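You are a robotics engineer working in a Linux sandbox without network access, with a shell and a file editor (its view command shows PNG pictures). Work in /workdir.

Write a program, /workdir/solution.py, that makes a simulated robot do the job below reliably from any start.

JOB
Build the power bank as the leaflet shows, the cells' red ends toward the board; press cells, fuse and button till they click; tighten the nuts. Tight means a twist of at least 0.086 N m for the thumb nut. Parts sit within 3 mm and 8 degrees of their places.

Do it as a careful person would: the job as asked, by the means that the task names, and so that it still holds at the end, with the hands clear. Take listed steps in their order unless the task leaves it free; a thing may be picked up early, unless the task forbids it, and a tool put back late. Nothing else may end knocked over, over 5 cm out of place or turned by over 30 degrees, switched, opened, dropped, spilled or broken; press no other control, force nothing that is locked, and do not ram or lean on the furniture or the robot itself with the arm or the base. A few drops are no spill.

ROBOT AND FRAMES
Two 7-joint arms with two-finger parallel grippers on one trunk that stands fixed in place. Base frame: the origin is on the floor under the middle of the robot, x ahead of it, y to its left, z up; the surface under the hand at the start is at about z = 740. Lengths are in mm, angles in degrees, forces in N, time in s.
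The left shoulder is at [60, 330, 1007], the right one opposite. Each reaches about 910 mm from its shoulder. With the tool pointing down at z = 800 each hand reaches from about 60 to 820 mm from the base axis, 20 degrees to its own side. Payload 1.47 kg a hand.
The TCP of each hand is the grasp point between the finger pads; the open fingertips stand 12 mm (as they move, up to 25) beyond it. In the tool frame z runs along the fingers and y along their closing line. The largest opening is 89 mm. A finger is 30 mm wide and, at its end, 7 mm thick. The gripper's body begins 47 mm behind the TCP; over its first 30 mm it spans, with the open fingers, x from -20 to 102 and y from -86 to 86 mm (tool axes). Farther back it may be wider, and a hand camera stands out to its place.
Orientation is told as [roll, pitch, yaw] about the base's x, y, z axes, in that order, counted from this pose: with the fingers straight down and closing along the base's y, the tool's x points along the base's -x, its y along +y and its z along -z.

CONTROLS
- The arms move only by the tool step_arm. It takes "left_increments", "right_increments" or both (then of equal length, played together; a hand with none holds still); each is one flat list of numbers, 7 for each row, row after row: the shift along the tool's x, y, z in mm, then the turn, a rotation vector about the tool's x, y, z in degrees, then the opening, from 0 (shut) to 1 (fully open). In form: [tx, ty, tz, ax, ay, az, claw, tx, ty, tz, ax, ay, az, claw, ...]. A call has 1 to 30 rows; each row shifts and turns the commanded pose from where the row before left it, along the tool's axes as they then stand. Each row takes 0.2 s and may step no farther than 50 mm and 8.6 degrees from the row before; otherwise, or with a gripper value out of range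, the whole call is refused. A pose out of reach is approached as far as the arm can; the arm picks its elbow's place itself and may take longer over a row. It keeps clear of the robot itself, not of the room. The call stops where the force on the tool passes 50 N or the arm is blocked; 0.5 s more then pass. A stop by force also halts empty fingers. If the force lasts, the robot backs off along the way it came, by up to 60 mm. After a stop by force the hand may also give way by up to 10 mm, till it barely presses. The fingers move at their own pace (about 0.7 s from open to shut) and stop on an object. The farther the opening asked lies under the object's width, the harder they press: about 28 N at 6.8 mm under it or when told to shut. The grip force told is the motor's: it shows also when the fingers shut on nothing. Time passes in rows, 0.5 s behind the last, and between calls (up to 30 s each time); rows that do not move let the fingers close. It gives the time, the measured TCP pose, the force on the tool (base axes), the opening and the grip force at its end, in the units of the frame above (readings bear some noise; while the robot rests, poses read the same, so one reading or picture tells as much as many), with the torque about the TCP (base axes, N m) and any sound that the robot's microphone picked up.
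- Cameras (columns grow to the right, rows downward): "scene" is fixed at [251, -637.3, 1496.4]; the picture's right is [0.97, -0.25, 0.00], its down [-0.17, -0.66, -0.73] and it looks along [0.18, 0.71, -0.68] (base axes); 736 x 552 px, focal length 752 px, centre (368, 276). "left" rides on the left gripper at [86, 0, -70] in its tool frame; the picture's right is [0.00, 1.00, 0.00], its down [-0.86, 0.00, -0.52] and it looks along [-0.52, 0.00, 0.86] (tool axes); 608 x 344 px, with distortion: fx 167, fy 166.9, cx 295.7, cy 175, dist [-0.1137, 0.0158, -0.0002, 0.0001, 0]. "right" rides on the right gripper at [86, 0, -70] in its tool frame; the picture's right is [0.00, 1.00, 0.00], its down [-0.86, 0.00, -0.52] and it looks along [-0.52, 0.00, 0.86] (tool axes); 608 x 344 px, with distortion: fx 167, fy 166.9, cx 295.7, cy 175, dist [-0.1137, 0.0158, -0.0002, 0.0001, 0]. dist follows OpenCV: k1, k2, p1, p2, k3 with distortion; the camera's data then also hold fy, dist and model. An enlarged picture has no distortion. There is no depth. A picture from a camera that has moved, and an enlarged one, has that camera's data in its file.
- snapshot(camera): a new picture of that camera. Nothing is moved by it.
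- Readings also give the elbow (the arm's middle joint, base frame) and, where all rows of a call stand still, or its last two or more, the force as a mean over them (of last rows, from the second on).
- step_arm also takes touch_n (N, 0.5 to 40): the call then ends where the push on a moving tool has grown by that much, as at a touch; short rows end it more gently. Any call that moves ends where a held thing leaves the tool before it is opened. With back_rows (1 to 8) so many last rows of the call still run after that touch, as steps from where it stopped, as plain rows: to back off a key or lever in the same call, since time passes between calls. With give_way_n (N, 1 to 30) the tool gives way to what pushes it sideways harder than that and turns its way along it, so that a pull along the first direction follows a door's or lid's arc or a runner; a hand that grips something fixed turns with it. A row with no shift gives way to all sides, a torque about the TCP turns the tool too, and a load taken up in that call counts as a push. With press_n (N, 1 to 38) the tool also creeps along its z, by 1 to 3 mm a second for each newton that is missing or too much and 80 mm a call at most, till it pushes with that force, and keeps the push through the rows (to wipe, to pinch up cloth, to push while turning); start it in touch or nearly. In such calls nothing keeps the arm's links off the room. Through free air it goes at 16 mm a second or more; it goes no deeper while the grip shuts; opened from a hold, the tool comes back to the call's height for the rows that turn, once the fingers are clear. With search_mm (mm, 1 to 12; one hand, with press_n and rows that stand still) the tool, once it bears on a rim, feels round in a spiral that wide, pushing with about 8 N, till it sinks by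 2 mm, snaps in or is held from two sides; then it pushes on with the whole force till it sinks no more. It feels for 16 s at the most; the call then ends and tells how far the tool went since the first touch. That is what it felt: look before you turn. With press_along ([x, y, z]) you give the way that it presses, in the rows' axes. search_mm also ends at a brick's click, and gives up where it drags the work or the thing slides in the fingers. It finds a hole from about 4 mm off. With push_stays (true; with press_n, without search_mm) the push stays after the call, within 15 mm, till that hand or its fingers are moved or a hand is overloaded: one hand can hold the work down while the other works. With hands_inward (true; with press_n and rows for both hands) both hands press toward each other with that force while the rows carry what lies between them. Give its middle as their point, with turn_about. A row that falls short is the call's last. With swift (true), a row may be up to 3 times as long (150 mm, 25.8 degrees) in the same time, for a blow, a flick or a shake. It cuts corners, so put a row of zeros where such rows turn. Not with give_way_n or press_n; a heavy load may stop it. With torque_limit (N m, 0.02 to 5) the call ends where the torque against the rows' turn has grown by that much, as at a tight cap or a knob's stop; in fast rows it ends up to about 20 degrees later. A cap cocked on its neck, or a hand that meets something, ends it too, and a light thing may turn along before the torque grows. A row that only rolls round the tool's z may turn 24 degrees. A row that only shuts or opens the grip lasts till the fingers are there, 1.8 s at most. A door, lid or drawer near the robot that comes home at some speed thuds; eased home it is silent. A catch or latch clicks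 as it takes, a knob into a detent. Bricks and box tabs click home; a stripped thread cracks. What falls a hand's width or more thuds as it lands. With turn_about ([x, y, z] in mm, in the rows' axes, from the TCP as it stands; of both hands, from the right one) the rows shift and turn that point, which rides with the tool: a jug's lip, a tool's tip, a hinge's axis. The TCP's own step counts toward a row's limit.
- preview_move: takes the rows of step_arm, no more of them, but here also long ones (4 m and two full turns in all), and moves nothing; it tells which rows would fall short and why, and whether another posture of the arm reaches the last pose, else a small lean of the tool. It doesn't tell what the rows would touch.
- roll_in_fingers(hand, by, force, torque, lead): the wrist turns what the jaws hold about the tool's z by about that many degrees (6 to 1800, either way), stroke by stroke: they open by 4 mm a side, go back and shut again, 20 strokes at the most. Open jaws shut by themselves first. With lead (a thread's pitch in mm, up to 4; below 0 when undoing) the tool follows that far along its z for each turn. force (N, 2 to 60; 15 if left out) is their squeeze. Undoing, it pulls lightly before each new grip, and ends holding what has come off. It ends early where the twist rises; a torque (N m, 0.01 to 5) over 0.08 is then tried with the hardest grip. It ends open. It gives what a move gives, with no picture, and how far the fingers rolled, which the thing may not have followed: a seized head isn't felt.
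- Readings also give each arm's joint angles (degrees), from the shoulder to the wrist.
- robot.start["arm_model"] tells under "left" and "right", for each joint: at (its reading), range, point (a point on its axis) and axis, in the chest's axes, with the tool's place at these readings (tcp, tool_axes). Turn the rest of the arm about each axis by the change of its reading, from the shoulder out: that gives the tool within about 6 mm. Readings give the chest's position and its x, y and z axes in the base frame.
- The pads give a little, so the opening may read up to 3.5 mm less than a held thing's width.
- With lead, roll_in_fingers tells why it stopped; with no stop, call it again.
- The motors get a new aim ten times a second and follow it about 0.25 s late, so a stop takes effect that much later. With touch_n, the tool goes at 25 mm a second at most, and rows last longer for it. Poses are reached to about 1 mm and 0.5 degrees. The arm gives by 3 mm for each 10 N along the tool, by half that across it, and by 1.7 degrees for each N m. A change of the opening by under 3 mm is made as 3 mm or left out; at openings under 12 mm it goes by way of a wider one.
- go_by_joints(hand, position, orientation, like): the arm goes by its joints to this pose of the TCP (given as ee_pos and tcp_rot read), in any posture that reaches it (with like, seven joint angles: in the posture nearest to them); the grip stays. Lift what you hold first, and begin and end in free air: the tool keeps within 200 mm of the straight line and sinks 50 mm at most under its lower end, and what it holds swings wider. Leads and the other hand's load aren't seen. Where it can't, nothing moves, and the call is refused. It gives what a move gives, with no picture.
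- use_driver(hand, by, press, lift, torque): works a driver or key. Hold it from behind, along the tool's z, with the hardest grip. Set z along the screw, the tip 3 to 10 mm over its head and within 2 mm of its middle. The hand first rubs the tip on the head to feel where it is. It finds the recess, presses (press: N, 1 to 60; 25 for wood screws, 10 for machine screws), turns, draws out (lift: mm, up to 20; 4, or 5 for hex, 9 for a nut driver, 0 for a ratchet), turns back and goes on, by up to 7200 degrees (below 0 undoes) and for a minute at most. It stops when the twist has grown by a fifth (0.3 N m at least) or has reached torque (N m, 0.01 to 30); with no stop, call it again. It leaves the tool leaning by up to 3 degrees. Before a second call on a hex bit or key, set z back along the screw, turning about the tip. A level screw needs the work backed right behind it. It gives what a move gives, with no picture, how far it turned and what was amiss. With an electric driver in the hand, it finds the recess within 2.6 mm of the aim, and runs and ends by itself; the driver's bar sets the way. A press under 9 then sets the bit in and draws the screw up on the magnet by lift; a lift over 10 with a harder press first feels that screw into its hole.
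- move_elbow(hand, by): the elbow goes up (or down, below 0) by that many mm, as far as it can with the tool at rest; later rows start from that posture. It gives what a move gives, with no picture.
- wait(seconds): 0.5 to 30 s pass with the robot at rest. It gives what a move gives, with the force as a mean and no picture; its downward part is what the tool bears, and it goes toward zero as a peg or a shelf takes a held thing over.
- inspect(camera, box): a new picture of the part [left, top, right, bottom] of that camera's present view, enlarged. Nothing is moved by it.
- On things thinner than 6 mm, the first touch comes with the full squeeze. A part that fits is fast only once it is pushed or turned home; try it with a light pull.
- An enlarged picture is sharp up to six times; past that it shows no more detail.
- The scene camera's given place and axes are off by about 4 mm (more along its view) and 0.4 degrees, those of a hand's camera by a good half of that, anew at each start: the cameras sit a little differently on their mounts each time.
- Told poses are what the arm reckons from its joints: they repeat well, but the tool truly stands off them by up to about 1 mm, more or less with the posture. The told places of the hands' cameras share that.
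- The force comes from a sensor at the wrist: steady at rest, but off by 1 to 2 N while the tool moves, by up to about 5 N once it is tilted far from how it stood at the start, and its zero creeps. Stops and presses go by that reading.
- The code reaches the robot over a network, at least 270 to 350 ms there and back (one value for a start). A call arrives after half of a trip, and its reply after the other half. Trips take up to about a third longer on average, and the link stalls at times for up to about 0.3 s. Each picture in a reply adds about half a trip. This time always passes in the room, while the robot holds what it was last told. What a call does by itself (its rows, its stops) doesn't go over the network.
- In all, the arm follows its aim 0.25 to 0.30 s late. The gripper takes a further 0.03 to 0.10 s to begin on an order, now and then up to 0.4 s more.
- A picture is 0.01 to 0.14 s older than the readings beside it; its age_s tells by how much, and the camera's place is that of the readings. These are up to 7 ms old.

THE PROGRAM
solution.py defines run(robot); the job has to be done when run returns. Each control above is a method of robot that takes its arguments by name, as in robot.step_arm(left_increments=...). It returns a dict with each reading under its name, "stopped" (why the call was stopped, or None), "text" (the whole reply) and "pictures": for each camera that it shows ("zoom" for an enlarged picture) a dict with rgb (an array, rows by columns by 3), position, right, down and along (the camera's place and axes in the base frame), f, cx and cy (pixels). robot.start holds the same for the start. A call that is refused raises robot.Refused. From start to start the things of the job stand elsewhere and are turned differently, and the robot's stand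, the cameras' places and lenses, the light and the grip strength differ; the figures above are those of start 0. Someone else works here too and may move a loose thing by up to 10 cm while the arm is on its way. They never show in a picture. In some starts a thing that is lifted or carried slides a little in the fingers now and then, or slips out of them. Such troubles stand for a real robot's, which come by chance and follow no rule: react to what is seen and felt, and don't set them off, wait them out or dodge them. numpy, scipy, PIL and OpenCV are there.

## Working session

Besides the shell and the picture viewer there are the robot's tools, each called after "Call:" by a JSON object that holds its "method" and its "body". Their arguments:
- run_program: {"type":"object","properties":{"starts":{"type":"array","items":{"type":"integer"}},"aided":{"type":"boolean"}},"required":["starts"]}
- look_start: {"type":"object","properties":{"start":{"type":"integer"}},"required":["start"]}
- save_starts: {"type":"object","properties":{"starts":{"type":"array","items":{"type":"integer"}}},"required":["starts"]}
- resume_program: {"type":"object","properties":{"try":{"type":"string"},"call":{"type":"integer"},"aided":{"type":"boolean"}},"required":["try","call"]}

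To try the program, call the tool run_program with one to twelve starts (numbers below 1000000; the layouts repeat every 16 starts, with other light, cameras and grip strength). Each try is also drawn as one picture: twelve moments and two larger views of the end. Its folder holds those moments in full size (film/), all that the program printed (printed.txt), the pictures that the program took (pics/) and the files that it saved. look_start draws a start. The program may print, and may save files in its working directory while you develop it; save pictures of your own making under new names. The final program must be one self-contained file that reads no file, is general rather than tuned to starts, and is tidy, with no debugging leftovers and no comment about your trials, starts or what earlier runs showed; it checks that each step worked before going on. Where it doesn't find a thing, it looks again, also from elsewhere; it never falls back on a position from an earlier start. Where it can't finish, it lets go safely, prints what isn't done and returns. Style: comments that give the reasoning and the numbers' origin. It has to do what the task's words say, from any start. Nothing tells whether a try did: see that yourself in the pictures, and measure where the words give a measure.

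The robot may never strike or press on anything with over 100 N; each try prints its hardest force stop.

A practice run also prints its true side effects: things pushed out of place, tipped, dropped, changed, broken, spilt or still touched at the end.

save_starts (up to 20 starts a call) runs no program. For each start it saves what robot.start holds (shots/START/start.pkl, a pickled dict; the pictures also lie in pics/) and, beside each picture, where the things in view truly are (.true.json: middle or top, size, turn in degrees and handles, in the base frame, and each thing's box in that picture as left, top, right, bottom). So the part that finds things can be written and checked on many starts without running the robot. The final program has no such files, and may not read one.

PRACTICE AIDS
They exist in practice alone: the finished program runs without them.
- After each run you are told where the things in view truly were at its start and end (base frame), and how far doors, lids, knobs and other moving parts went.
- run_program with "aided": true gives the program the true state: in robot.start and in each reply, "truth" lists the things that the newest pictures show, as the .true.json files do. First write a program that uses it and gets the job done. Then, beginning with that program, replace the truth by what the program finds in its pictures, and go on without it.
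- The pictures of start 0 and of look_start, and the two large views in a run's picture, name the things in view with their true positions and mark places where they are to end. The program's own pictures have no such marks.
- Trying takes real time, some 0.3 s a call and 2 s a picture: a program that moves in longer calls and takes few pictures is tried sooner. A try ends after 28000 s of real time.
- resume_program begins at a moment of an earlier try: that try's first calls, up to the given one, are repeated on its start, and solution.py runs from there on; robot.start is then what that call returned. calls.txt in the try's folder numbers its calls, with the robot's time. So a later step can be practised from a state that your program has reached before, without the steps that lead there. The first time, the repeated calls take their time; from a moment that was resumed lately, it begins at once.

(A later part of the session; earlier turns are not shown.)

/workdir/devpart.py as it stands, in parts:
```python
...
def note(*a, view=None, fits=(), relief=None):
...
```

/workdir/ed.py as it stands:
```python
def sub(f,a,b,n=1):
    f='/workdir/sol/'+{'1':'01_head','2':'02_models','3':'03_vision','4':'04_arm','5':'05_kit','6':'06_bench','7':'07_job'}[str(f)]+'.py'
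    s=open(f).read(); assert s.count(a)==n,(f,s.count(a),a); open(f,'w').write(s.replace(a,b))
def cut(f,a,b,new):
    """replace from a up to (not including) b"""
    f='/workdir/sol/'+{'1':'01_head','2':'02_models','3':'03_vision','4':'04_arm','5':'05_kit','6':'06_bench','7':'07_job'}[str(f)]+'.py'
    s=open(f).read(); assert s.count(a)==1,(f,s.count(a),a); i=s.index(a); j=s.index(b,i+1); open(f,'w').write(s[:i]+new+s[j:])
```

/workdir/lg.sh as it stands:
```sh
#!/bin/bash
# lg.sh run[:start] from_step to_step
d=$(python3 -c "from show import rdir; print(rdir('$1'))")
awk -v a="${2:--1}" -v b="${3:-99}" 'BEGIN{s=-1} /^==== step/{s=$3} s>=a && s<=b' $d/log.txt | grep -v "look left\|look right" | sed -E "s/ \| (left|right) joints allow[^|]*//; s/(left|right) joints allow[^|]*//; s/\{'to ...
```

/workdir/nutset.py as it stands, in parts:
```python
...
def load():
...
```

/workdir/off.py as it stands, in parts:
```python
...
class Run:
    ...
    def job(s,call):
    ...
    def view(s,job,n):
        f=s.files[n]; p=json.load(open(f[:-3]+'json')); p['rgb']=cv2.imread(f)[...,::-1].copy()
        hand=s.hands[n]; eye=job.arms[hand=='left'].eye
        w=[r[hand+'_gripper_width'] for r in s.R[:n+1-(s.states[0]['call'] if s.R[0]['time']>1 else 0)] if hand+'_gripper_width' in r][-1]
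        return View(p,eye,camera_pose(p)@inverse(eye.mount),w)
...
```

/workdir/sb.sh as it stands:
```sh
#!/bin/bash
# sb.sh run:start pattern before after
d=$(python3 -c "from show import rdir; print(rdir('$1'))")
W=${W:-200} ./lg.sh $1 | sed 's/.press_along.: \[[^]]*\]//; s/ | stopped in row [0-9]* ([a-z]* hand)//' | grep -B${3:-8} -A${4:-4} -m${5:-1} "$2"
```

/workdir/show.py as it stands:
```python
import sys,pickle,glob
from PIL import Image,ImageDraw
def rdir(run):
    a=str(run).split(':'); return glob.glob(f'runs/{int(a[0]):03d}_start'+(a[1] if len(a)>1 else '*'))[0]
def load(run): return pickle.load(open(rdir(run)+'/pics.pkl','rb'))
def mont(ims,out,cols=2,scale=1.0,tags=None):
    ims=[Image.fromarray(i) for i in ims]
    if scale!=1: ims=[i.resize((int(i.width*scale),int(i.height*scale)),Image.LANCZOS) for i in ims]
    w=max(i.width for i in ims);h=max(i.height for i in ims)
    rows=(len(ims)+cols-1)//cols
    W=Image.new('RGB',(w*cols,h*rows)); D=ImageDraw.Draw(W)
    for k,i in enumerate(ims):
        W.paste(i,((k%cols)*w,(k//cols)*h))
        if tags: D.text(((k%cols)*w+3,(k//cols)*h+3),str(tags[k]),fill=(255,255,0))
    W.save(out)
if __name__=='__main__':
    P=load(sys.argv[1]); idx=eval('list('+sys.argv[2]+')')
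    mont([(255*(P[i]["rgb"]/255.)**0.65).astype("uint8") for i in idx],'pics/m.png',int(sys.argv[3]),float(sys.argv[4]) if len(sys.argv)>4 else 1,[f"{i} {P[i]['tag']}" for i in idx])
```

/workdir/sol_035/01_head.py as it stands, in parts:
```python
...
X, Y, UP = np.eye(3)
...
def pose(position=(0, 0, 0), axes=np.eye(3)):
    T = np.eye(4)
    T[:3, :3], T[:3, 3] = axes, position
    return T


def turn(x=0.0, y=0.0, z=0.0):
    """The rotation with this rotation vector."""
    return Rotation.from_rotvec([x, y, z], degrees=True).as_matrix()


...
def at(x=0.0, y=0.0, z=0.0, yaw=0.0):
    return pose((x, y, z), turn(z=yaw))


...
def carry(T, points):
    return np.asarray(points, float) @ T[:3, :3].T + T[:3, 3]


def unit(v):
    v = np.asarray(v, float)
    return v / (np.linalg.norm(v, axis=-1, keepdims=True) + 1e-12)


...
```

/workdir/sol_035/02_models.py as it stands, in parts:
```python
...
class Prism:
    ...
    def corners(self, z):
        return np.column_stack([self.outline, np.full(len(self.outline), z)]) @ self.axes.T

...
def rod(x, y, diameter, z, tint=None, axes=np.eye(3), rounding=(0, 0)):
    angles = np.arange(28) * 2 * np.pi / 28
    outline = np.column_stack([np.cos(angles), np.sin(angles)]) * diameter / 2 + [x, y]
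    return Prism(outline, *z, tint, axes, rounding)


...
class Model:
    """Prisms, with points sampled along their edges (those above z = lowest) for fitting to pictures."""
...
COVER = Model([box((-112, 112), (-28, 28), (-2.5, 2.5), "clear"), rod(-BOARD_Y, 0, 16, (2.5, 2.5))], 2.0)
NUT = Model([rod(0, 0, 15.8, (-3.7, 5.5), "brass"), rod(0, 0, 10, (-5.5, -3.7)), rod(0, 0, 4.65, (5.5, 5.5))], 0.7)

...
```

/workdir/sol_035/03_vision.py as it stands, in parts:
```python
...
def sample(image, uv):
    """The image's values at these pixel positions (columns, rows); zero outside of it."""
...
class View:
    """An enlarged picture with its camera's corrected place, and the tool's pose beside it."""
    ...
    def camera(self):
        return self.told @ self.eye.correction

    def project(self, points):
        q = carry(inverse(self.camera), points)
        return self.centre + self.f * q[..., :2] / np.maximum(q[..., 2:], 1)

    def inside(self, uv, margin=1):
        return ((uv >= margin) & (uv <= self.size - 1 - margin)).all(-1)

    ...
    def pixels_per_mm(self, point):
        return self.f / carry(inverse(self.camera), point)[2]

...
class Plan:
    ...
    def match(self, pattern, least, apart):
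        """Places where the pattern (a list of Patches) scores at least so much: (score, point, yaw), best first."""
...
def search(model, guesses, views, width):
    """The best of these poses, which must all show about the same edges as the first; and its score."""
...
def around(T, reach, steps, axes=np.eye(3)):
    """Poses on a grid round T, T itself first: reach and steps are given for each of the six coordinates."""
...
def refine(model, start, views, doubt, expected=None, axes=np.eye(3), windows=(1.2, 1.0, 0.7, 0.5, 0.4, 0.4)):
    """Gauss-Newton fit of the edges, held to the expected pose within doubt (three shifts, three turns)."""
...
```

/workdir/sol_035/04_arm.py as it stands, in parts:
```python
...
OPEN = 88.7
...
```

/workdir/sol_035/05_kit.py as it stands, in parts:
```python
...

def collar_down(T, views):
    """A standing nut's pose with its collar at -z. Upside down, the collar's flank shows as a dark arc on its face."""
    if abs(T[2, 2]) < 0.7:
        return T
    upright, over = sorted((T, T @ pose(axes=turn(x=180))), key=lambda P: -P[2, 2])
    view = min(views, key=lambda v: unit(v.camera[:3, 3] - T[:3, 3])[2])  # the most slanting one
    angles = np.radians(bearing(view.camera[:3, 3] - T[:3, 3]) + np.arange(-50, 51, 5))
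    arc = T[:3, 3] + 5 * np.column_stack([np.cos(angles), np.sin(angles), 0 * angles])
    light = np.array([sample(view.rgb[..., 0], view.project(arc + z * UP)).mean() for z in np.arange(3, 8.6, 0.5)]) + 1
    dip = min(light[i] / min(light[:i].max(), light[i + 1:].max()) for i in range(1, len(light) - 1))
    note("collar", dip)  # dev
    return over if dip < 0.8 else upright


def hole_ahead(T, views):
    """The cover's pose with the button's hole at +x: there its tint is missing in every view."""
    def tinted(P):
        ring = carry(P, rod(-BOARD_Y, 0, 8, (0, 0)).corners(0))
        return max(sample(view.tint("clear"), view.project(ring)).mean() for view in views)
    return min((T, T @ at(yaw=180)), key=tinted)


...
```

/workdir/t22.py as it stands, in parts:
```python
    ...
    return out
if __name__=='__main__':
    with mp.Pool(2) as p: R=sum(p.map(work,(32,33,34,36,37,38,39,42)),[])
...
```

View /workdir/pics/m.png

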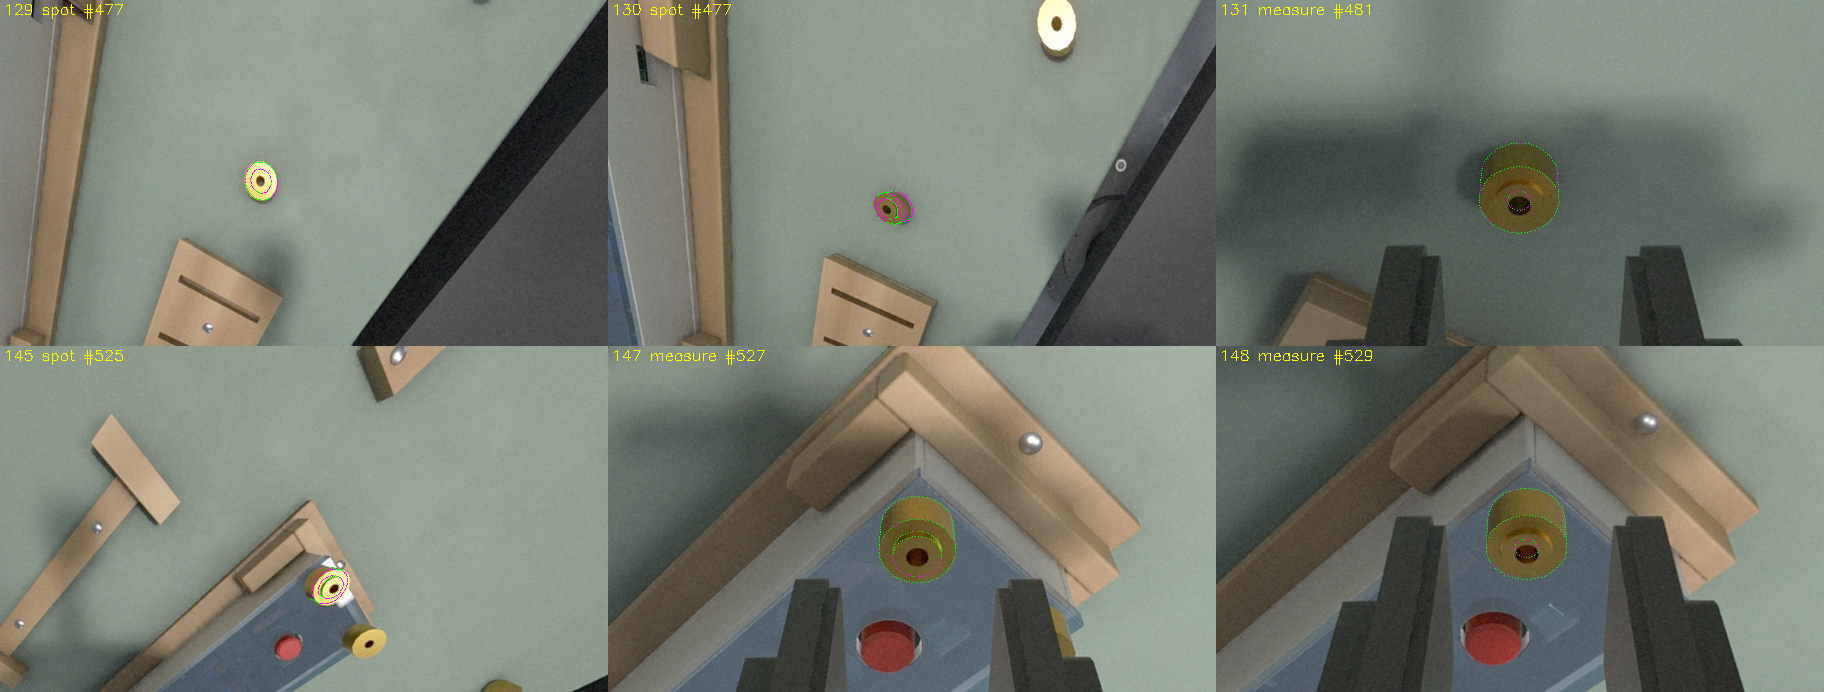

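```bash
cd /workdir && ls runs | sed 's/_.*//' | uniq -c | tr '\n' ' '; echo; grep -c "collar 0\.[0-7]" runs/*/log.txt | grep -v ":0"; grep -l "collar" runs/*/log.txt | wc -l; cat devpart.py | head -120
```

```text
      1 002       1 003       1 004       1 005       1 006       1 007       1 008       1 009       4 010      12 011       1 012       2 013       8 014       1 015       1 016       1 017       1 018       1 019       3 020       1 021       1 022       1 023       1 024       1 025       1 026       1 027       1 028       8 029      12 030      12 031       2 032      12 033      12 034      12 035 
runs/030_start29/log.txt:6
runs/030_start32/log.txt:14
runs/030_start33/log.txt:11
runs/030_start34/log.txt:6
runs/030_start36/log.txt:13
runs/030_start37/log.txt:6
runs/030_start39/log.txt:17
runs/035_start60/log.txt:16
28


# ================================================================ DEV ONLY
import pickle as _pk, os as _os, time as _time, types as _ty
_D = _ty.SimpleNamespace(log=None, n=0, k=0, t=0, calls=[], cpu=_time.process_time())
np.set_printoptions(precision=2, suppress=True, linewidth=200)
def six(T): return np.concatenate([T[:3, 3], rotation_vector(T[:3, :3])])
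def _say(*a):
    if _D.log is None: _D.log = open('log.txt', 'w')
    print(*[round(float(x), 2) if isinstance(x, (float, np.floating)) else x for x in a], file=_D.log, flush=True)
def note(*a, view=None, fits=(), relief=None):
    tag = ''
    if relief is not None and relief[1].cost > 1.5:
        R, g = relief; _D.k += 1; tag = f'[d{_D.k:03d}]'
        a_ = (255 * (sample(R.plan.views[0].rgb, R.plan.pixels[0]) / 255.) ** .65).astype(np.uint8)
        b_ = cv2.applyColorMap(np.clip((R.heights - R.plan.z) * 6, 0, 255).astype(np.uint8), cv2.COLORMAP_VIRIDIS)[..., ::-1].copy()
        for p in carry(g.tool, finger_soles(g.grip.width, g.opening, 0)):
            r, c = np.round(p[:2] - R.plan.low).astype(int)
            if 0 <= r < len(b_) and 0 <= c < len(b_):
                if R.heights[r, c] > max(p[2], R.plan.z + 1): b_[r, c] = (255, 0, 0)
                elif p[2] < R.plan.z + 25 and p[2] < g.tool[2, 3] - 18: b_[r, c] = (255, 255, 255)
        im = cv2.resize(np.hstack([a_[::-1, ::-1], b_[::-1, ::-1]]), (608, 304), interpolation=cv2.INTER_NEAREST)
        cv2.putText(im, f'{_D.k} {a[0]} #{_D.n}', (3, 14), 0, .5, (255, 255, 0)); cv2.imwrite(f'd{_D.k:03d}.jpg', im[..., ::-1])
    if view is not None:
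        _D.k += 1; tag = f'[d{_D.k:03d}]'
        im = (255 * (view.rgb / 255.) ** .65).astype(np.uint8)
        for m, T in fits:
            o = Outline(m, T, view)
            if len(o.points):
                g, w = o.weighed_gaps(0.4)
                for uv, ww in zip(np.round(o.uv).astype(int), w):
                    if 0 <= uv[1] < im.shape[0] and 0 <= uv[0] < im.shape[1]: im[uv[1], uv[0]] = (0, 255, 0) if ww > .4 else (255, 0, 255)
        cv2.putText(im, f'{_D.k} {a[0]} #{_D.n}', (3, 14), 0, .5, (255, 255, 0))
        cv2.imwrite(f'd{_D.k:03d}.jpg', im[..., ::-1], [cv2.IMWRITE_JPEG_QUALITY, 93, cv2.IMWRITE_JPEG_SAMPLING_FACTOR, cv2.IMWRITE_JPEG_SAMPLING_FACTOR_444])
    _say('  @', *a, tag)
class Recorder:
    def __init__(s, robot):
        s._r, s.start, s.Refused = robot, robot.start, robot.Refused
        global RESUME
        if robot.start['time'] > 1:
            RESUME = min(RESUMES, key=lambda r: np.abs(np.array(r[3]) - [robot.start['right_ee_pos'], robot.start['left_ee_pos']]).sum() + abs(r[2] - robot.start['time']) / 10)
            _prepare(); _D.t = robot.start['time']
        _D.n = RESUME[1] if RESUME else 0
        s._f = open('replies.pkl', 'wb'); s._dump(robot.start)
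    def _dump(s, r):
        r = dict(r); r['pictures'] = {k: {a: (b if a != 'rgb' else b.shape) for a, b in p.items()} for k, p in r.get('pictures', {}).items()}
        _pk.dump(r, s._f); s._f.flush()
    def __getattr__(s, name):
        def call(**kw):
            r = getattr(s._r, name)(**kw); _D.n += 1; s._dump(r); _D.t = r.get('time', _D.t); _D.last = r
            if _D.t > T_MAX and not getattr(_D, 'over', 0): _D.over = 1; raise Stuck('dev: time')
            if name == 'inspect': _say(f'#{_D.n} look {kw["camera"]}'); return r
            h = kw.get('hand') or ('left' if 'left_increments' in kw else 'right')
            extra = [l for l in r['text'].split('\n') if not l.startswith(('left_', 'right_', 'time', 'chest', 'stops so'))]
            extra = ' | '.join(extra).replace("the force on the tool changed by as much as was asked; the commanded pose now lies on the row's line, as far along as the tool got", 'TOUCH')
            opts = {k: v for k, v in kw.items() if not k.endswith('increments') and k != 'hand'}
            j = r[h + '_joint angles']
            _say(f'#{_D.n} t{_D.t} {h[0]} {name if name != "step_arm" else len(kw[h + "_increments"]) // 7}', opts or '', r[h + '_ee_pos'], r[h + '_tcp_rot'], 'F', r[h + '_force'], 'w', r[h + '_gripper_width'], f'J3 {j[2]:.0f} J7 {j[6]:.0f}', extra[:400])
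            return r
        return call
def checkpoint(job):
    _say(f'==== step {len(job.done)} {STEPS[len(job.done)].kind.name} call {_D.n} t{_D.t} cpu {_time.process_time() - _D.cpu:.0f}')
    st = dict(done=len(job.done), surveys=job.surveys, leaflet_x=job.leaflet_x, call=_D.n, leads=job.bench.leads, arms=[
        dict(aim=a.aim, asked=a.asked, case=a.case, table_z=a.table_z, parked=a.parked, mount=a.eye.mount, pairs=a.eye.pairs, offset=a.offset, correction=a.eye.correction,
             table_colour=a.eye.table_colour, lens=a.eye.lens if not job.done else None) for a in job.arms],
        views=[(cv2.imencode('.png', v.rgb.astype(np.uint8))[1], v.f, v.centre, v.told, v.tool, v.eye.arm.hand) for v in job.bench.views] if getattr(_D, 'bench', None) is not job.bench else None)
    if not hasattr(_D, 'bench'):
        for d, a in zip(st['arms'], job.arms): d['lens'] = a.eye.lens
    _D.bench = job.bench
    with open('state.pkl', 'ab') as f: _pk.dump(st, f)
    if len(job.done) == STOP_AT: raise Stuck('dev stop')
_states = []
def _prepare():
    with open(RESUME[0] + '/state.pkl', 'rb') as _f:
        while not _states or _states[-1]['call'] < RESUME[1]: _states.append(_pk.load(_f))
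    def _init(s, arm):
        i = int(arm.hand == 'left'); d = _states[-1]['arms'][i]
        s.arm, s.lens, s.mount, s.correction, s.table_colour = arm, _states[0]['arms'][i]['lens'], d['mount'], d['correction'], d['table_colour']
        s.pairs, arm.offset = d['pairs'], d['offset']
    Eye.__init__ = _init
def restore(job):
    if not RESUME: return
    st = _states[-1]
    for a, d in zip(job.arms, st['arms']):
        for k in ('aim', 'asked', 'case', 'table_z', 'parked'): setattr(a, k, d[k])
    job.done, job.surveys, job.leaflet_x = STEPS[:st['done']], st['surveys'], st['leaflet_x']
    views = []
    for png, f, c, told, tool, hand in [s['views'] for s in _states if s['views']][-1]:
        p = dict(rgb=cv2.imdecode(png, 1), f=f, cx=c[0] + .5, cy=c[1] + .5, position=told[:3, 3], right=told[:3, 0], down=told[:3, 1], along=told[:3, 2])
        views.append(View(p, job.arms[hand == 'left'].eye, tool, OPEN))
    job.bench = Bench(views); job.bench.leads = st['leads']; job.find_kit = lambda: None
def dev_setback():
    _D.sb = getattr(_D, 'sb', 0) + 1
    if _D.sb > MAX_SB: raise Stuck('dev: too many setbacks')
if ONLY: STEPS[:] = [STEPS[i] for i in ONLY]
def _variant(n):
    for k in range(100):
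        try: _os.mkdir(f'/tmp/variant_{RUN_ID}_{k}'); return k % n
        except FileExistsError: pass
```

```bash
cd /workdir && cat > t41.py <<'EOF'
from off import *
import re
data=[]
for d in sorted(glob.glob('runs/03[0-5]_start*')):
    name=f"{int(d[5:8])}:{d.split('start')[1]}"
    try: r=Run(name)
    except Exception as e: print(name,'skip',e); continue
    step=-1; looks=[]; job=None; seen=set()
    for l in r.log:
        m=re.match(r'==== step (\d+) (.*) call (\d+)',l)
        if m: step=int(m[1]); call=int(m[3]); kindname=m[2]; job=None
        m=re.match(r'#(\d+) look',l)
        if m: looks.append(int(m[1]))
        if step<0 or kindname!='thumb nut': continue
        m=re.match(r'\s+@ (spot thumb nut|measure) \[([^\]]*)\](?: \[([^\]]*)\])? ([\d.]+)',l)
        if not m or float(m[4])<0.5: continue
        v=np.array((m[3] or m[2]).split(),float); T=pose(v[:3],turn(*v[3:]))
        if abs(T[2,2])<0.9: continue
        if job is None: job=r.job(call)
        for n in (looks[-2:] if m[1].startswith('spot') else looks[-1:]):
            if n in seen: continue
            seen.add(n)
            try: view=r.view(job,n)
            except Exception as e: continue
            if not view.inside(view.project(T[:3,3]),25): continue
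            data.append(dict(run=name,n=n,what=m[1][:4],T=T,rgb=view.rgb.astype(np.uint8),f=view.f,centre=view.centre,camera=view.camera,tool=view.tool,tc=view.eye.table_colour))
    print(name,len(data),flush=True)
pickle.dump(data,open('nutviews.pkl','wb'))
EOF
timeout 560 python3 t41.py | tail -5
```

```text
35:70 345
35:71 357
35:74 357
35:77 369
35:79 383
```

```bash
cd /workdir && cat > t42.py <<'EOF'
from off import *
data=pickle.load(open('nutviews.pkl','rb'))
def mk(d):
    eye=types.SimpleNamespace(correction=np.eye(4),table_colour=d['tc'])
    c=d['camera']
    return View(dict(rgb=d['rgb'],f=d['f'],cx=d['centre'][0]+.5,cy=d['centre'][1]+.5,position=c[:3,3],right=c[:3,0],down=c[:3,1],along=c[:3,2]),eye,d['tool'],OPEN)
BODY=Model([rod(0,0,15.8,(-3.7,5.5),"brass")],0.7)
def rise(T,view):
    P=pose(T[:3,3]-1.8*UP*(T[2,2]<0))
    P,_=search(BODY,around(P,(1.5,1.5,0,0,0,0),(0.3,)*6),[view],0.5)
    P=refine(BODY,P,[view],(1,1,.01,.01,.01,.01),windows=(0.6,0.4,0.3)).pose
    zs=np.arange(-1.5,3.6,0.25)
    def ring(d,z): return sample(view.rgb[...,0],view.project(carry(P,rod(0,0,d,(0,0)).corners(5.5+z))))
    sc=[np.mean(np.log((ring(5.6,z)+5)/(ring(3.7,z)+5))) for z in zs]
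    return zs[np.argmax(sc)],max(sc),P
if __name__=='__main__':
    rows=[]
    for i,d in enumerate(data):
        v=mk(d); T=d['T']
        slant=np.degrees(np.arccos(unit(v.camera[:3,3]-T[:3,3])[2]))
        z,s,P=rise(T,v)
        rows.append((i,slant,v.pixels_per_mm(T[:3,3]),z,s,T[2,2]<0))
    pickle.dump(rows,open('nutrows.pkl','wb'))
    R=np.array(rows,float)
    for lo,hi in ((0,15),(15,24),(24,32),(32,90)):
        m=(R[:,1]>=lo)&(R[:,1]<hi)
        for flag in (0,1):
            mm=m&(R[:,5]==flag); print(lo,hi,'over' if flag else 'upright',mm.sum(),dict(zip(*np.unique(R[mm,3],return_counts=True))).__repr__().replace('np.float64','').replace('np.int64',''))
    for r in rows:
        if r[1]>20 and (r[3]>0.6)!=r[5]: print(data[r[0]]['run'],data[r[0]]['n'],data[r[0]]['what'],np.round(r,2))
EOF
python3 t42.py
```

```text
0 15 upright 119 {(-1.5): (99), (-1.25): (7), (-1.0): (4), (-0.75): (1), (-0.5): (2), (0.0): (1), (0.25): (1), (0.75): (2), (2.75): (1), (3.5): (1)}
0 15 over 9 {(-1.5): (2), (-1.0): (2), (2.75): (1), (3.25): (1), (3.5): (3)}
15 24 upright 3 {(-1.0): (1), (0.0): (2)}
15 24 over 2 {(0.0): (1), (0.25): (1)}
24 32 upright 221 {(-1.25): (1), (-1.0): (2), (-0.75): (2), (-0.5): (11), (-0.25): (31), (0.0): (128), (0.25): (40), (0.5): (3), (2.0): (3)}
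24 32 over 7 {(0.0): (5), (0.25): (1), (2.0): (1)}
32 90 upright 12 {(-0.25): (3), (0.0): (3), (0.25): (2), (1.75): (2), (2.0): (2)}
32 90 over 10 {(-0.25): (2), (0.25): (2), (1.75): (1), (2.0): (3), (2.25): (1), (2.5): (1)}
30:32 116 spot [10.   25.09  2.03  0.25  1.5   1.  ]
30:32 118 meas [11.   33.31  4.93 -0.25  1.48  1.  ]
30:33 126 spot [24.   25.78  2.3   0.    1.87  1.  ]
30:33 128 meas [25.   34.13  5.37 -0.25  2.02  1.  ]
30:33 135 spot [26.   20.11  2.23  0.25  0.92  1.  ]
30:33 137 spot [27.   22.29  2.58  0.    1.3   1.  ]
30:36 125 meas [48.   29.97  4.58  0.    0.99  1.  ]
30:39 141 spot [68.   26.86  1.79  0.    1.19  1.  ]
30:39 143 meas [69.   34.34  5.67  0.25  1.51  1.  ]
30:39 172 meas [70.   30.39  4.72  0.    1.2   1.  ]
30:39 176 meas [72.   30.5   4.76  0.    1.16  1.  ]
30:39 228 meas [75.   32.7   4.72  0.25  1.38  1.  ]
35:60 481 meas [270.    32.72   4.92   2.     1.45   0.  ]
35:60 529 meas [276.    37.38   4.98   1.75   1.22   0.  ]
35:60 560 meas [279.    33.24   4.78   2.     1.07   0.  ]
35:60 590 meas [282.    37.76   5.02   1.75   1.17   0.  ]
35:60 633 spot [286.    31.01   2.35   2.     1.06   0.  ]
35:60 653 spot [288.    31.52   2.36   2.     0.98   0.  ]
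35:60 673 spot [290.    30.94   2.35   2.     0.91   0.  ]
```

```bash
cd /workdir && cat > t43.py <<'EOF'
from t42 import *
rows=pickle.load(open('nutrows.pkl','rb'))
ims=[]
for r in rows:
    if r[1]>20 and (r[5] or r[3]>0.45 or r[3]<-0.7):
        d=data[r[0]]; v=mk(d); uv=v.project(d['T'][:3,3]); h=int(14*r[2])
        c=cv2.getRectSubPix(d['rgb'],(2*h,2*h),tuple(map(float,uv))); c=cv2.resize((255*(c/255.)**.6).astype(np.uint8),(150,150),interpolation=cv2.INTER_CUBIC)
        cv2.putText(c,f"{d['run']} {r[3]:.2f}",(2,12),0,.42,(255,255,255)); ims.append(c)
while len(ims)%9: ims.append(ims[0]*0)
cv2.imwrite('pics/m.png',np.vstack([np.hstack(ims[i:i+9]) for i in range(0,len(ims),9)])[...,::-1])
EOF
python3 t43.py
```

```text
(no output)
```

View /workdir/pics/m.png

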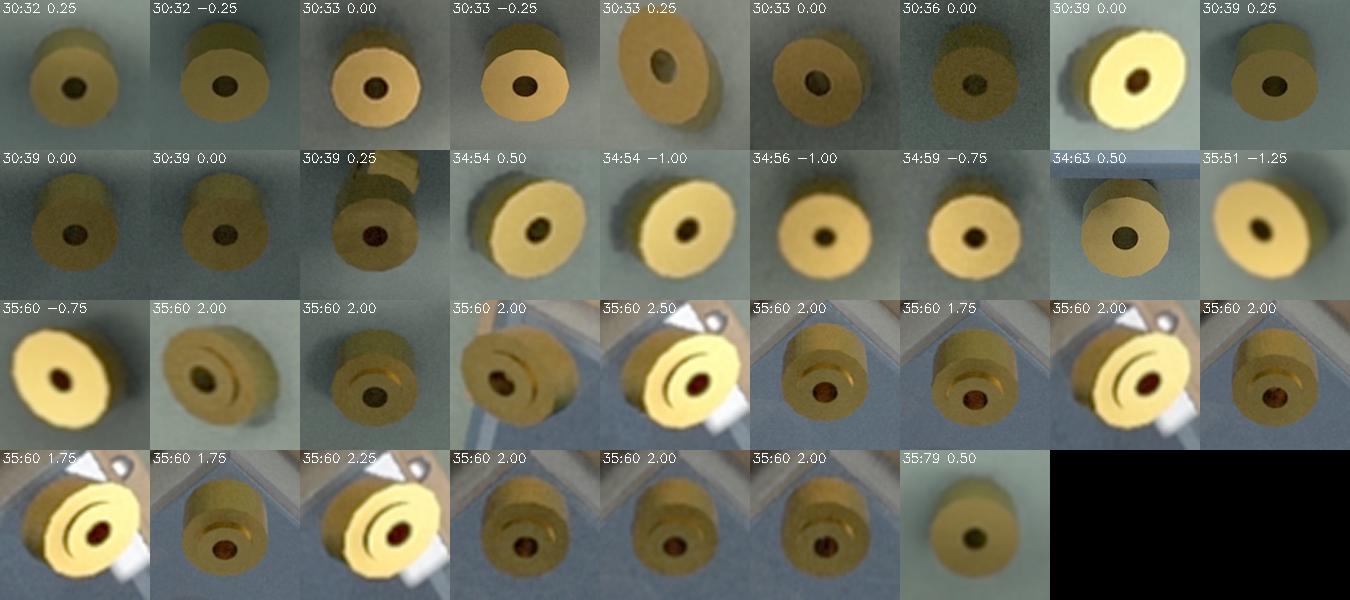

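```bash
cd /workdir && python3 - <<'EOF'
from ed import *
cut(5,'def collar_down(T, views):','def hole_ahead(T, views):','''def collar_down(T, views):
    """A standing nut's pose with its collar at -z. Upside down, its hole's rim lies on the collar, 1.8 mm over
    the wide face, and so a slanting view shows it off that face's middle."""
    if abs(T[2, 2]) < 0.7:
        return T
    upright, over = sorted((T, T @ at(z=1.8) @ pose(axes=turn(x=180))), key=lambda P: -P[2, 2])
    view = min(views, key=lambda v: unit(v.camera[:3, 3] - T[:3, 3])[2])
    body, _ = search(NUT_BODY, around(upright, (1.5, 1.5, 0, 0, 0, 0), (0.3,) * 6), [view], 0.5)
    body = refine(NUT_BODY, body, [view], (1, 1, 0.01, 0.01, 0.01, 0.01), windows=(0.6, 0.4, 0.3)).pose

    def rim_contrast(rise):
        outside, inside = (sample(view.rgb[..., 0], view.project(carry(body, rod(0, 0, d, (0, 0)).corners(5.5 + rise))))
                           for d in (5.6, 3.7))
        return np.log((outside + 5) / (inside + 5)).mean()

    rise = max(np.arange(-1.5, 3.6, 0.25), key=rim_contrast)
    note("collar", rise)  # dev
    return over if rise > 1.1 else upright


''')
sub(2,'''NUT = Model([rod(0, 0, 15.8, (-3.7, 5.5), "brass"), rod(0, 0, 10, (-5.5, -3.7)), rod(0, 0, 4.65, (5.5, 5.5))], 0.7)''',
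'''NUT_BODY = Model([rod(0, 0, 15.8, (-3.7, 5.5), "brass")], 0.7)
NUT = Model([*NUT_BODY.solids, rod(0, 0, 10, (-5.5, -3.7)), rod(0, 0, 4.65, (5.5, 5.5))], 0.7)  # with collar and hole''')
EOF
cat ed.py; sed -n '/^def collar_down/,/^def hole_ahead/p' sol/05_kit.py | tail -8; W=200 ./lg.sh 35:60 15 15 | tail -12; cat runs/035_start60/printed.txt
```

```text
def sub(f,a,b,n=1):
    f='/workdir/sol/'+{'1':'01_head','2':'02_models','3':'03_vision','4':'04_arm','5':'05_kit','6':'06_bench','7':'07_job'}[str(f)]+'.py'
    s=open(f).read(); assert s.count(a)==n,(f,s.count(a),a); open(f,'w').write(s.replace(a,b))
def cut(f,a,b,new):
    """replace from a up to (not including) b"""
    f='/workdir/sol/'+{'1':'01_head','2':'02_models','3':'03_vision','4':'04_arm','5':'05_kit','6':'06_bench','7':'07_job'}[str(f)]+'.py'
    s=open(f).read(); assert s.count(a)==1,(f,s.count(a),a); i=s.index(a); j=s.index(b,i+1); open(f,'w').write(s[:i]+new+s[j:])
        return np.log((outside + 5) / (inside + 5)).mean()

    rise = max(np.arange(-1.5, 3.6, 0.25), key=rim_contrast)
    note("collar", rise)  # dev
    return over if rise > 1.1 else upright


def hole_ahead(T, views):
#675 t2894.1 l 7 T3 [426.7 -97.5 809.6] [-0.2 0.1 90.3] F [1.2 -0.7 -0.2] w 24.8 J3 30 J7 -26 
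#676 t2896.5 l 7  [426.8 -97.6 814.9] [0.1 0.1 130.5] F [1.2 -0.6 0.0] w 24.8 J3 23 J7 10 
#677 t2897.6 l 1  [426.7 -97.7 814.8] [0.1 0.1 130.4] F [1.1 -0.6 0.0] w 24.8 J3 23 J7 10 
#678 t2910.4 l roll_in_fingers {'by': 1500 'lead': 0.7 'torque': 0.12} [426.4 -98.2 817.1] [0.0 0.0 107.5] F [1.2 -0.5 -0.3] w 12.9 J3 27 J7 -11 fingers rolled: 16.0 | strokes: 2 | stopped: it turns t
#679 t2911.8 l 1  [426.4 -98.2 817.1] [0.0 0.0 107.5] F [1.3 -0.5 -0.2] w 24.8 J3 27 J7 -11 
#680 t2913.5 l 4  [427.2 -97.7 812.5] [0.0 0.0 130.7] F [1.1 -0.5 -0.4] w 24.8 J3 22 J7 10 
#681 t2914.7 l 1  [426.2 -97.1 812.3] [0.0 0.0 130.6] F [1.0 -0.5 -0.3] w 24.8 J3 22 J7 10 
#682 t2975.9 l roll_in_fingers {'by': 1500 'lead': 0.7 'torque': 0.12} [426.0 -98.8 812.6] [0.2 -0.6 -59.8] F [1.0 -1.0 -0.1] w 24.1 J3 52 J7 -165 fingers rolled: 1090.0 | strokes: 7
#683 t2981.8 l 25  [426.7 -97.6 811.6] [0.0 -0.3 130.4] F [1.5 -0.8 -0.5] w 24.1 J3 17 J7 8 
#684 t2983.0 l 1  [426.8 -97.7 811.6] [0.0 -0.3 130.3] F [1.3 -0.7 -0.3] w 24.1 J3 17 J7 8 
#686 t3045.7 l 1  [426.5 -97.8 824.5] [-0.2 -0.3 -59.8] F [1.2 -0.5 0.0] w 24.1 J3 52 J7 -166 
#687 t3051.9 l 30  [92.4 -138.5 966.0] [0.2 0.1 138.7] F [1.3 -0.7 0.1] w 24.1 J3 54 J7 45 left hand out of reach approached as far as the arm can: row 26 (row 26: the arm would meet the other arm; sh
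cell: it is no longer where it was
thumb nut: it slipped out of the fingers
thumb nut: it did not come tight
thumb nut: it did not come tight
thumb nut: it did not come tight
thumb nut: it did not come tight
thumb nut: it did not come tight
thumb nut: it did not come tight
Stopped: dev: time.
Stopped: the left arm fell short.
Not done: thumb nut, thumb nut.
```

```bash
cd /workdir && for s in 51 57 60 62 64 65 70 71 77 79; do echo "== $s: $(cat runs/035_start$s/printed.txt | tr '\n' ';' | cut -c1-400)"; done; W=170 ./sb.sh 35:57 "SETBACK" 14 1 3
```

```text
== 51: The power bank is built.;
== 57: cell: it did not click;cell: the fingers met something on the way down;cell: the fingers met something on the way down;The power bank is built.;
== 60: cell: it is no longer where it was;thumb nut: it slipped out of the fingers;thumb nut: it did not come tight;thumb nut: it did not come tight;thumb nut: it did not come tight;thumb nut: it did not come tight;thumb nut: it did not come tight;thumb nut: it did not come tight;Stopped: dev: time.;Stopped: the left arm fell short.;Not done: thumb nut, thumb nut.;
== 62: cell: it slipped out of the fingers;cell: the fingers met something on the way down;button cap: the fingers did not close on it as they should;thumb nut: it slipped out of the fingers;The power bank is built.;
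== 64: The power bank is built.;
== 65: The power bank is built.;
== 70: The power bank is built.;
== 71: The power bank is built.;
== 77: contact plate: it slipped out of the fingers;contact plate: it slipped out of the fingers;The power bank is built.;
== 79: The power bank is built.;
#144 t304.7 r 1  [469.2 49.9 799.3] [-0.3 -0.1 -89.7] F [0.1 -0.6 0.0] w 0.0 J3 -8 J7 -51 
#145 t307.4 r 10 T3 [469.9 51.3 792.3] [-0.3 -0.1 -89.7] F [0.1 -0.2 0.4] w 0.0 J3 -7 J7 -51: TOUCH
#146 t308.7 r 2 {'press_n': 14 } [470.3 51.6 792.1] [0.2 0.1 -89.8] F [-4.8 -5.5 15.2] w 0.0 
#147 t310.1 r 2 {'press_n': 22 } [470.3 51.6 792.0] [0.4 0.2 -89.9] F [-7.2 -7.0 21.7] w 0.0 
#148 t311.4 r 2 {'press_n': 30 } [470.3 51.5 791.9] [0.7 0.3 -89.9] F [-10.9 -9.6 32.0] w 0.0 J3
#149 t312.7 r 2 {'press_n': 36 } [470.3 51.6 791.8] [0.7 0.3 -89.9] F [-13.0 -11.8 37.4] w 0.
#150 t313.9 r 2 {'press_n': 2 } [470.4 51.6 792.2] [0.0 0.0 -89.8] F [-3.1 -2.7 9.0] w 0.0 J3
#151 t315.2 r 1  [469.0 37.7 799.5] [-0.1 -0.1 -89.4] F [0.3 -0.7 0.1] w 0.0 J3 -7 J7 -52 
#152 t317.8 r 10 T3 [471.1 39.4 793.4] [-0.1 -0.1 -89.8] F [0.3 -0.6 0.6] w 0.0 J3 -7 J7 -52: TOUCH
#153 t319.2 r 2 {'press_n': 14 } [471.2 39.5 793.1] [0.3 0.1 -89.9] F [-3.7 -4.6 13.7] w 0.0 
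#154 t320.4 r 2 {'press_n': 22 } [471.2 39.6 793.0] [0.6 0.2 -89.9] F [-6.9 -6.7 22.5] w 0.0 J
#155 t321.7 r 2 {'press_n': 30 } [471.1 39.6 792.9] [1.0 0.3 -90.0] F [-9.8 -10.9 31.3] w 0.0
#156 t323.0 r 2 {'press_n': 36 } [471.3 39.7 792.7] [1.2 0.5 -90.1] F [-12.5 -12.5 37.8] w 0.
#157 t324.2 r 2 {'press_n': 2 } [471.5 39.8 793.1] [0.3 0.1 -90.0] F [-1.6 -2.7 8.6] w 0.0 J3 
  @ SETBACK it did not click 
#158 t325.5 r 2  [470.8 38.4 819.5] [0.2 0.1 -90.0] F [0.4 -0.3 0.1] w 0.0 J3 -7 J7 -51 
--
#160 t329.1 r 7  [409.1 -15.9 855.4] [-0.4 -0.4 -134.9] F [0.3 -0.3 0.5] w 88.9 J3 -13 J7 -6 
#162 t331.3 r 4  [470.2 45.1 855.2] [-0.1 0.0 -134.9] F [0.3 -0.6 0.2] w 88.9 J3 -11 J7 -7 
  @ spot cell [469.62  42.46 748.84  -0.03  -0.03 -90.04] 0.55 [d034]
  @ spot cell [469.62  42.46 748.84  -0.03  -0.03 -90.04] 0.55 [d035]
  @ spot cell [469.62  42.46 748.83  -0.03  -0.03 -90.05] 0.55 [d036]
  @ spot cell [469.62  42.46 748.83  -0.03  -0.03 -90.05] 0.55 [d037]
  @ spot cell [468.58  36.84 757.65  -0.01  -0.01 -90.06] 0.6 [d038]
  @ spot cell [468.58  36.84 757.65  -0.01  -0.01 -90.06] 0.6 [d039]
  @ plan right shift 26.57 73.8 [458.58  36.85 777.65] 179.94 [d040]
#164 t339.5 r 7  [459.2 37.1 824.5] [0.0 -0.1 -180.0] F [0.2 -0.3 0.2] w 73.9 J3 -19 J7 35 
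  @ measure [468.61  36.82 758.52  -0.01  -0.01 -89.82] [468.58  36.8  758.52  -0.01  -0.01 -89.87] 0.79 0.55 [d041]
  @ plan right shift 26.87 73.8 [458.58  36.78 775.52] -179.87 [d042]
#166 t342.3 r 1  [459.4 37.3 820.5] [0.0 -0.1 -179.9] F [0.4 -0.9 0.3] w 73.9 J3 -19 J7 35 
#167 t344.8 r 13 T3 [460.0 37.6 791.3] [-0.1 -0.1 -179.9] F [0.2 -0.4 0.9] w 73.9 J3 -18 J7 34: TOUCH
  @ SETBACK the fingers met something on the way down 
#168 t346.1 r 2  [459.4 37.2 824.6] [0.0 0.0 -179.9] F [0.2 -0.6 -0.3] w 73.9 J3 -19 J7 35 
--
#206 t420.4 l 2  [447.2 114.9 838.8] [-0.3 0.1 90.4] F [-0.2 -0.2 -0.7] w 88.9 J3 24 J7 -58 
  @ sight [458.12  55.85 739.65   0.07   0.01   0.43] 0.74 [0.03 0.04 0.06] [d050]
  @ check [-0.05  0.44  0.29  0.04  0.59 -0.5 ] 0.81 0.68 [d051]
==== step 6 cell call 207 t420.4 cpu 76
#208 t424.7 l 11  [546.3 166.9 854.6] [-0.1 -0.2 164.8] F [-0.4 -0.2 -0.1] w 88.9 J3 12 J7 7 
#210 t426.9 l 4  [628.4 145.0 854.4] [-0.1 -0.3 164.8] F [-0.4 0.2 -0.3] w 88.9 J3 11 J7 7 
  @ spot cell [630.07 140.84 749.87  -0.    -0.   -82.02] 0.53 [d052]
  @ spot cell [630.07 140.84 749.87  -0.    -0.   -82.02] 0.53 [d053]
  @ plan left seat 1.33 27.3 [628.4  152.72 772.31] 97.98 
#212 t433.0 l 10  [629.6 152.7 824.7] [-0.4 0.2 98.0] F [-0.4 -0.1 -0.5] w 27.5 J3 22 J7 -55 
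  @ measure [629.9  140.5  749.61  -0.05  -0.05 -81.99] [629.89 140.47 749.63  -0.06  -0.07 -82.  ] 0.84 0.76 [d054]
  @ plan left seat 1.33 27.3 [628.21 152.39 772.06] 98.0 
#214 t436.0 l 1  [629.0 151.6 821.1] [0.1 0.0 98.1] F [-0.2 0.0 -0.5] w 27.5 J3 22 J7 -55 
#215 t439.0 l 13 T3 [628.1 152.0 775.6] [0.1 0.0 98.1] F [-0.1 -0.2 0.0] w 27.5 J3 20 J7 -54: TOUCH
  @ SETBACK the fingers met something on the way down 
#216 t440.3 l 2  [628.0 152.1 824.5] [0.1 0.0 98.1] F [-0.2 0.1 -0.7] w 27.5 J3 22 J7 -55 
```

```bash
cd /workdir && W=170 ./lg.sh 35:57 4 4 | sed 's/.press_along.: \[[^]]*\]//; s/ | stopped in row [0-9]* ([a-z]* hand)//' | grep -v "press_n': \(14\|22\|30\) " | head -75
```

```text
==== step 4 cell call 118 t259.1 cpu 55
#119 t262.6 r 7  [271.5 184.3 854.9] [0.2 0.2 -119.9] F [0.3 0.0 0.0] w 88.9 J3 -10 J7 4 
#121 t264.7 r 4  [315.3 258.0 854.9] [0.1 0.2 -119.8] F [0.0 -0.1 -0.3] w 88.9 J3 -9 J7 3 
  @ spot cell [312.46 253.05 749.03  -0.03  -0.03 -90.84] 0.68 [d029]
  @ spot cell [312.46 253.05 749.03  -0.03  -0.03 -90.84] 0.68 [d030]
  @ plan right seat 0.26 27.3 [312.46 253.07 771.47] -90.84 
#123 t269.4 r 5  [313.2 253.1 824.8] [-0.3 0.1 -91.0] F [0.1 -0.4 -0.2] w 27.5 J3 -2 J7 -24 
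  @ measure [312.62 253.24 749.4    0.39   0.39 -90.9 ] [312.63 253.3  749.42   0.43   0.43 -90.88] 0.83 0.79 [d031]
  @ plan right seat 0.25 27.3 [312.62 253.08 771.86] -90.89 
#125 t271.7 r 1  [312.7 252.5 821.5] [-0.1 0.5 -91.1] F [0.4 -0.3 -0.6] w 27.5 J3 -2 J7 -24 
#126 t275.4 r 14 T3 [313.5 253.2 771.7] [-0.1 0.5 -91.1] F [0.1 -0.4 0.2] w 27.3 J3 -2 J7 -24 
#127 t276.7 r 1  [313.6 253.4 772.0] [0.0 0.5 -91.1] F [0.1 -0.3 0.0] w 18.5 J3 -2 J7 -24 
#128 t278.5 r 4  [312.8 252.2 831.9] [-0.1 0.5 -91.1] F [0.2 -0.3 -0.6] w 18.5 J3 -4 J7 -24 
#129 t280.7 r 7  [395.7 45.1 831.6] [-0.2 -0.2 -89.6] F [0.0 0.1 -0.6] w 18.5 J3 -6 J7 -44 
#130 t282.2 r 3  [470.8 45.5 831.6] [0.3 0.0 -89.6] F [0.1 -0.4 -0.6] w 18.5 J3 -10 J7 -52 
  @ in hand [   0.02   -0.     22.47   -0.   -179.97    0.  ] [  -0.06   -0.07   22.36   -0.02 -179.91   -0.  ] 0.69 [d032]
  @ sight [458.4   55.3  739.65   0.02  -0.1    0.34] 0.8 [0.03 0.09 0.11] [d033]
#132 t284.3 r 1  [470.5 45.6 828.5] [0.3 0.1 -89.6] F [0.1 -0.1 0.0] w 18.5 J3 -10 J7 -52 
#133 t288.2 r 15 T3 [469.8 45.0 801.8] [0.3 0.0 -89.6] F [0.2 -0.3 -0.2] w 18.5 J3 -9 J7 -52 
  @ lowered 20.23 [  0.02  -0.46 -20.23] 
#134 t289.5 r 1  [469.7 45.0 801.8] [0.3 0.0 -89.6] F [-0.1 -0.2 0.1] w 24.4 J3 -9 J7 -52 
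#135 t290.8 r 2  [469.4 44.7 827.9] [0.3 0.0 -89.6] F [0.3 -0.3 0.0] w 24.4 J3 -9 J7 -51 
#136 t292.3 r 1  [469.5 44.9 827.9] [0.3 0.0 -89.6] F [0.0 -0.2 0.2] w 0.0 J3 -9 J7 -51 
#137 t293.3 r 1  [470.8 44.8 825.9] [-0.4 -0.2 -89.6] F [0.1 -0.2 -0.1] w 0.0 J3 -9 J7 -52 
#138 t297.1 r 16 T3 [471.1 44.9 793.3] [-0.2 0.2 -89.6] F [0.3 -0.4 0.5] w 0.0 J3 -8 J7 -52: TOUCH
#142 t302.3 r 2 {'press_n': 36 } [471.4 45.2 792.8] [1.3 0.5 -89.8] F [-13.2 -12.7 37.7] w 0.
#143 t303.6 r 2 {'press_n': 2 } [471.6 45.3 793.3] [0.4 0.1 -89.7] F [-2.3 -2.7 8.7] w 0.0 J3 -
#144 t304.7 r 1  [469.2 49.9 799.3] [-0.3 -0.1 -89.7] F [0.1 -0.6 0.0] w 0.0 J3 -8 J7 -51 
#145 t307.4 r 10 T3 [469.9 51.3 792.3] [-0.3 -0.1 -89.7] F [0.1 -0.2 0.4] w 0.0 J3 -7 J7 -51: TOUCH
#149 t312.7 r 2 {'press_n': 36 } [470.3 51.6 791.8] [0.7 0.3 -89.9] F [-13.0 -11.8 37.4] w 0.
#150 t313.9 r 2 {'press_n': 2 } [470.4 51.6 792.2] [0.0 0.0 -89.8] F [-3.1 -2.7 9.0] w 0.0 J3
#151 t315.2 r 1  [469.0 37.7 799.5] [-0.1 -0.1 -89.4] F [0.3 -0.7 0.1] w 0.0 J3 -7 J7 -52 
#152 t317.8 r 10 T3 [471.1 39.4 793.4] [-0.1 -0.1 -89.8] F [0.3 -0.6 0.6] w 0.0 J3 -7 J7 -52: TOUCH
#156 t323.0 r 2 {'press_n': 36 } [471.3 39.7 792.7] [1.2 0.5 -90.1] F [-12.5 -12.5 37.8] w 0.
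#157 t324.2 r 2 {'press_n': 2 } [471.5 39.8 793.1] [0.3 0.1 -90.0] F [-1.6 -2.7 8.6] w 0.0 J3 
  @ SETBACK it did not click 
#158 t325.5 r 2  [470.8 38.4 819.5] [0.2 0.1 -90.0] F [0.4 -0.3 0.1] w 0.0 J3 -7 J7 -51 
#159 t326.8 r 1  [470.8 38.6 825.3] [0.3 0.1 -90.0] F [0.2 -0.5 -0.2] w 0.0 J3 -7 J7 -51 
#160 t329.1 r 7  [409.1 -15.9 855.4] [-0.4 -0.4 -134.9] F [0.3 -0.3 0.5] w 88.9 J3 -13 J7 -6 
#162 t331.3 r 4  [470.2 45.1 855.2] [-0.1 0.0 -134.9] F [0.3 -0.6 0.2] w 88.9 J3 -11 J7 -7 
  @ spot cell [469.62  42.46 748.84  -0.03  -0.03 -90.04] 0.55 [d034]
  @ spot cell [469.62  42.46 748.84  -0.03  -0.03 -90.04] 0.55 [d035]
  @ spot cell [469.62  42.46 748.83  -0.03  -0.03 -90.05] 0.55 [d036]
  @ spot cell [469.62  42.46 748.83  -0.03  -0.03 -90.05] 0.55 [d037]
  @ spot cell [468.58  36.84 757.65  -0.01  -0.01 -90.06] 0.6 [d038]
  @ spot cell [468.58  36.84 757.65  -0.01  -0.01 -90.06] 0.6 [d039]
  @ plan right shift 26.57 73.8 [458.58  36.85 777.65] 179.94 [d040]
#164 t339.5 r 7  [459.2 37.1 824.5] [0.0 -0.1 -180.0] F [0.2 -0.3 0.2] w 73.9 J3 -19 J7 35 
  @ measure [468.61  36.82 758.52  -0.01  -0.01 -89.82] [468.58  36.8  758.52  -0.01  -0.01 -89.87] 0.79 0.55 [d041]
  @ plan right shift 26.87 73.8 [458.58  36.78 775.52] -179.87 [d042]
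#166 t342.3 r 1  [459.4 37.3 820.5] [0.0 -0.1 -179.9] F [0.4 -0.9 0.3] w 73.9 J3 -19 J7 35 
#167 t344.8 r 13 T3 [460.0 37.6 791.3] [-0.1 -0.1 -179.9] F [0.2 -0.4 0.9] w 73.9 J3 -18 J7 34: TOUCH
  @ SETBACK the fingers met something on the way down 
#168 t346.1 r 2  [459.4 37.2 824.6] [0.0 0.0 -179.9] F [0.2 -0.6 -0.3] w 73.9 J3 -19 J7 35 
#169 t348.6 r 7  [408.2 -24.0 855.0] [0.2 0.1 -134.8] F [0.1 -0.6 0.5] w 88.9 J3 -14 J7 -6 
#171 t350.8 r 4  [469.3 37.2 854.6] [0.2 0.0 -134.9] F [0.5 -0.8 0.2] w 88.9 J3 -13 J7 -7 
  @ spot cell [469.15  44.06 759.03  -0.05  -0.05 -90.05] 0.62 [d043]
  @ spot cell [469.15  44.06 759.03  -0.05  -0.05 -90.05] 0.62 [d044]
  @ found in seat 4 
#173 t358.2 r 7  [469.5 44.0 824.4] [-0.1 -0.1 -89.7] F [0.4 -0.5 0.1] w 24.9 J3 -6 J7 -50 
#174 t359.4 r 1  [469.8 44.1 827.8] [0.0 -0.1 -89.7] F [0.2 -0.6 0.0] w 24.9 J3 -6 J7 -50 
#175 t360.7 r 1  [469.6 44.0 827.5] [-0.1 -0.1 -89.7] F [0.3 -0.6 -0.2] w 0.0 J3 -6 J7 -50 
#176 t361.8 r 1  [469.7 43.9 825.6] [-0.1 -0.1 -89.7] F [0.3 -0.7 0.2] w 0.0 J3 -6 J7 -50 
#177 t365.9 r 16 T3 [470.5 44.7 792.3] [0.1 0.3 -89.7] F [0.4 -0.2 0.4] w 0.0 J3 -5 J7 -51: TOUCH
#180 t369.9 r 2 {'press_n': 2 } [470.8 45.6 792.4] [0.3 0.4 -89.7] F [0.5 -0.2 5.1] w 0.0 J3 
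```

```bash
cd /workdir && cat > t44.py <<'EOF'
import re,glob,numpy as np
rows=[]
for d in sorted(glob.glob('runs/03[345]_start*')):
    step=-1; case=None; first=None
    for l in open(d+'/log.txt'):
        m=re.match(r'==== step (\d+)',l)
        if m: step=int(m[1]); done=False
        if not 3<=step<=6: continue
        m=re.match(r'\s+@ sight \[([^\]]*)\]',l)
        if m: case=np.array(m[1].split(),float)
        m=re.match(r"#\d+ t[\d.]+ (\w) 2 \{'press_n': (\d+).*?\} \[([^\]]*)\] \[[^\]]*\] F \[([^\]]*)\]",l)
        if m and not done and int(m[2])>2:
            p=np.array(m[3].split(','),float); F=np.array(m[4].split(','),float)
            if int(m[2])==14: first=(abs(p[0]-case[0])-11.1,p[2]-24.5-case[2])
            if 'heard' in l or int(m[2])==36:
                done=True; rows.append((d[5:],step,m[1],int(m[2]),'heard' in l,round(first[0],1),round(first[1],1),F))
import collections
print(collections.Counter((r[3],r[4]) for r in rows))
for f in (14,22,30,36):
    x=[r[5] for r in rows if r[3]==f]
    if x: print(f,np.mean(x).round(2),np.std(x).round(2),max(x))
for r in rows:
    if r[3]>=30: print(r)
EOF
python3 t44.py
```

```text
Counter({(22, True): 54, (14, True): 32, (36, False): 1})
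14 -0.39 1.16 1.7
22 -0.12 1.02 1.4
36 1.9 0.0 1.9
('035_start57', 4, 'r', 36, False, np.float64(1.9), np.float64(28.9), array([-13.2, -12.7,  37.7]))
```

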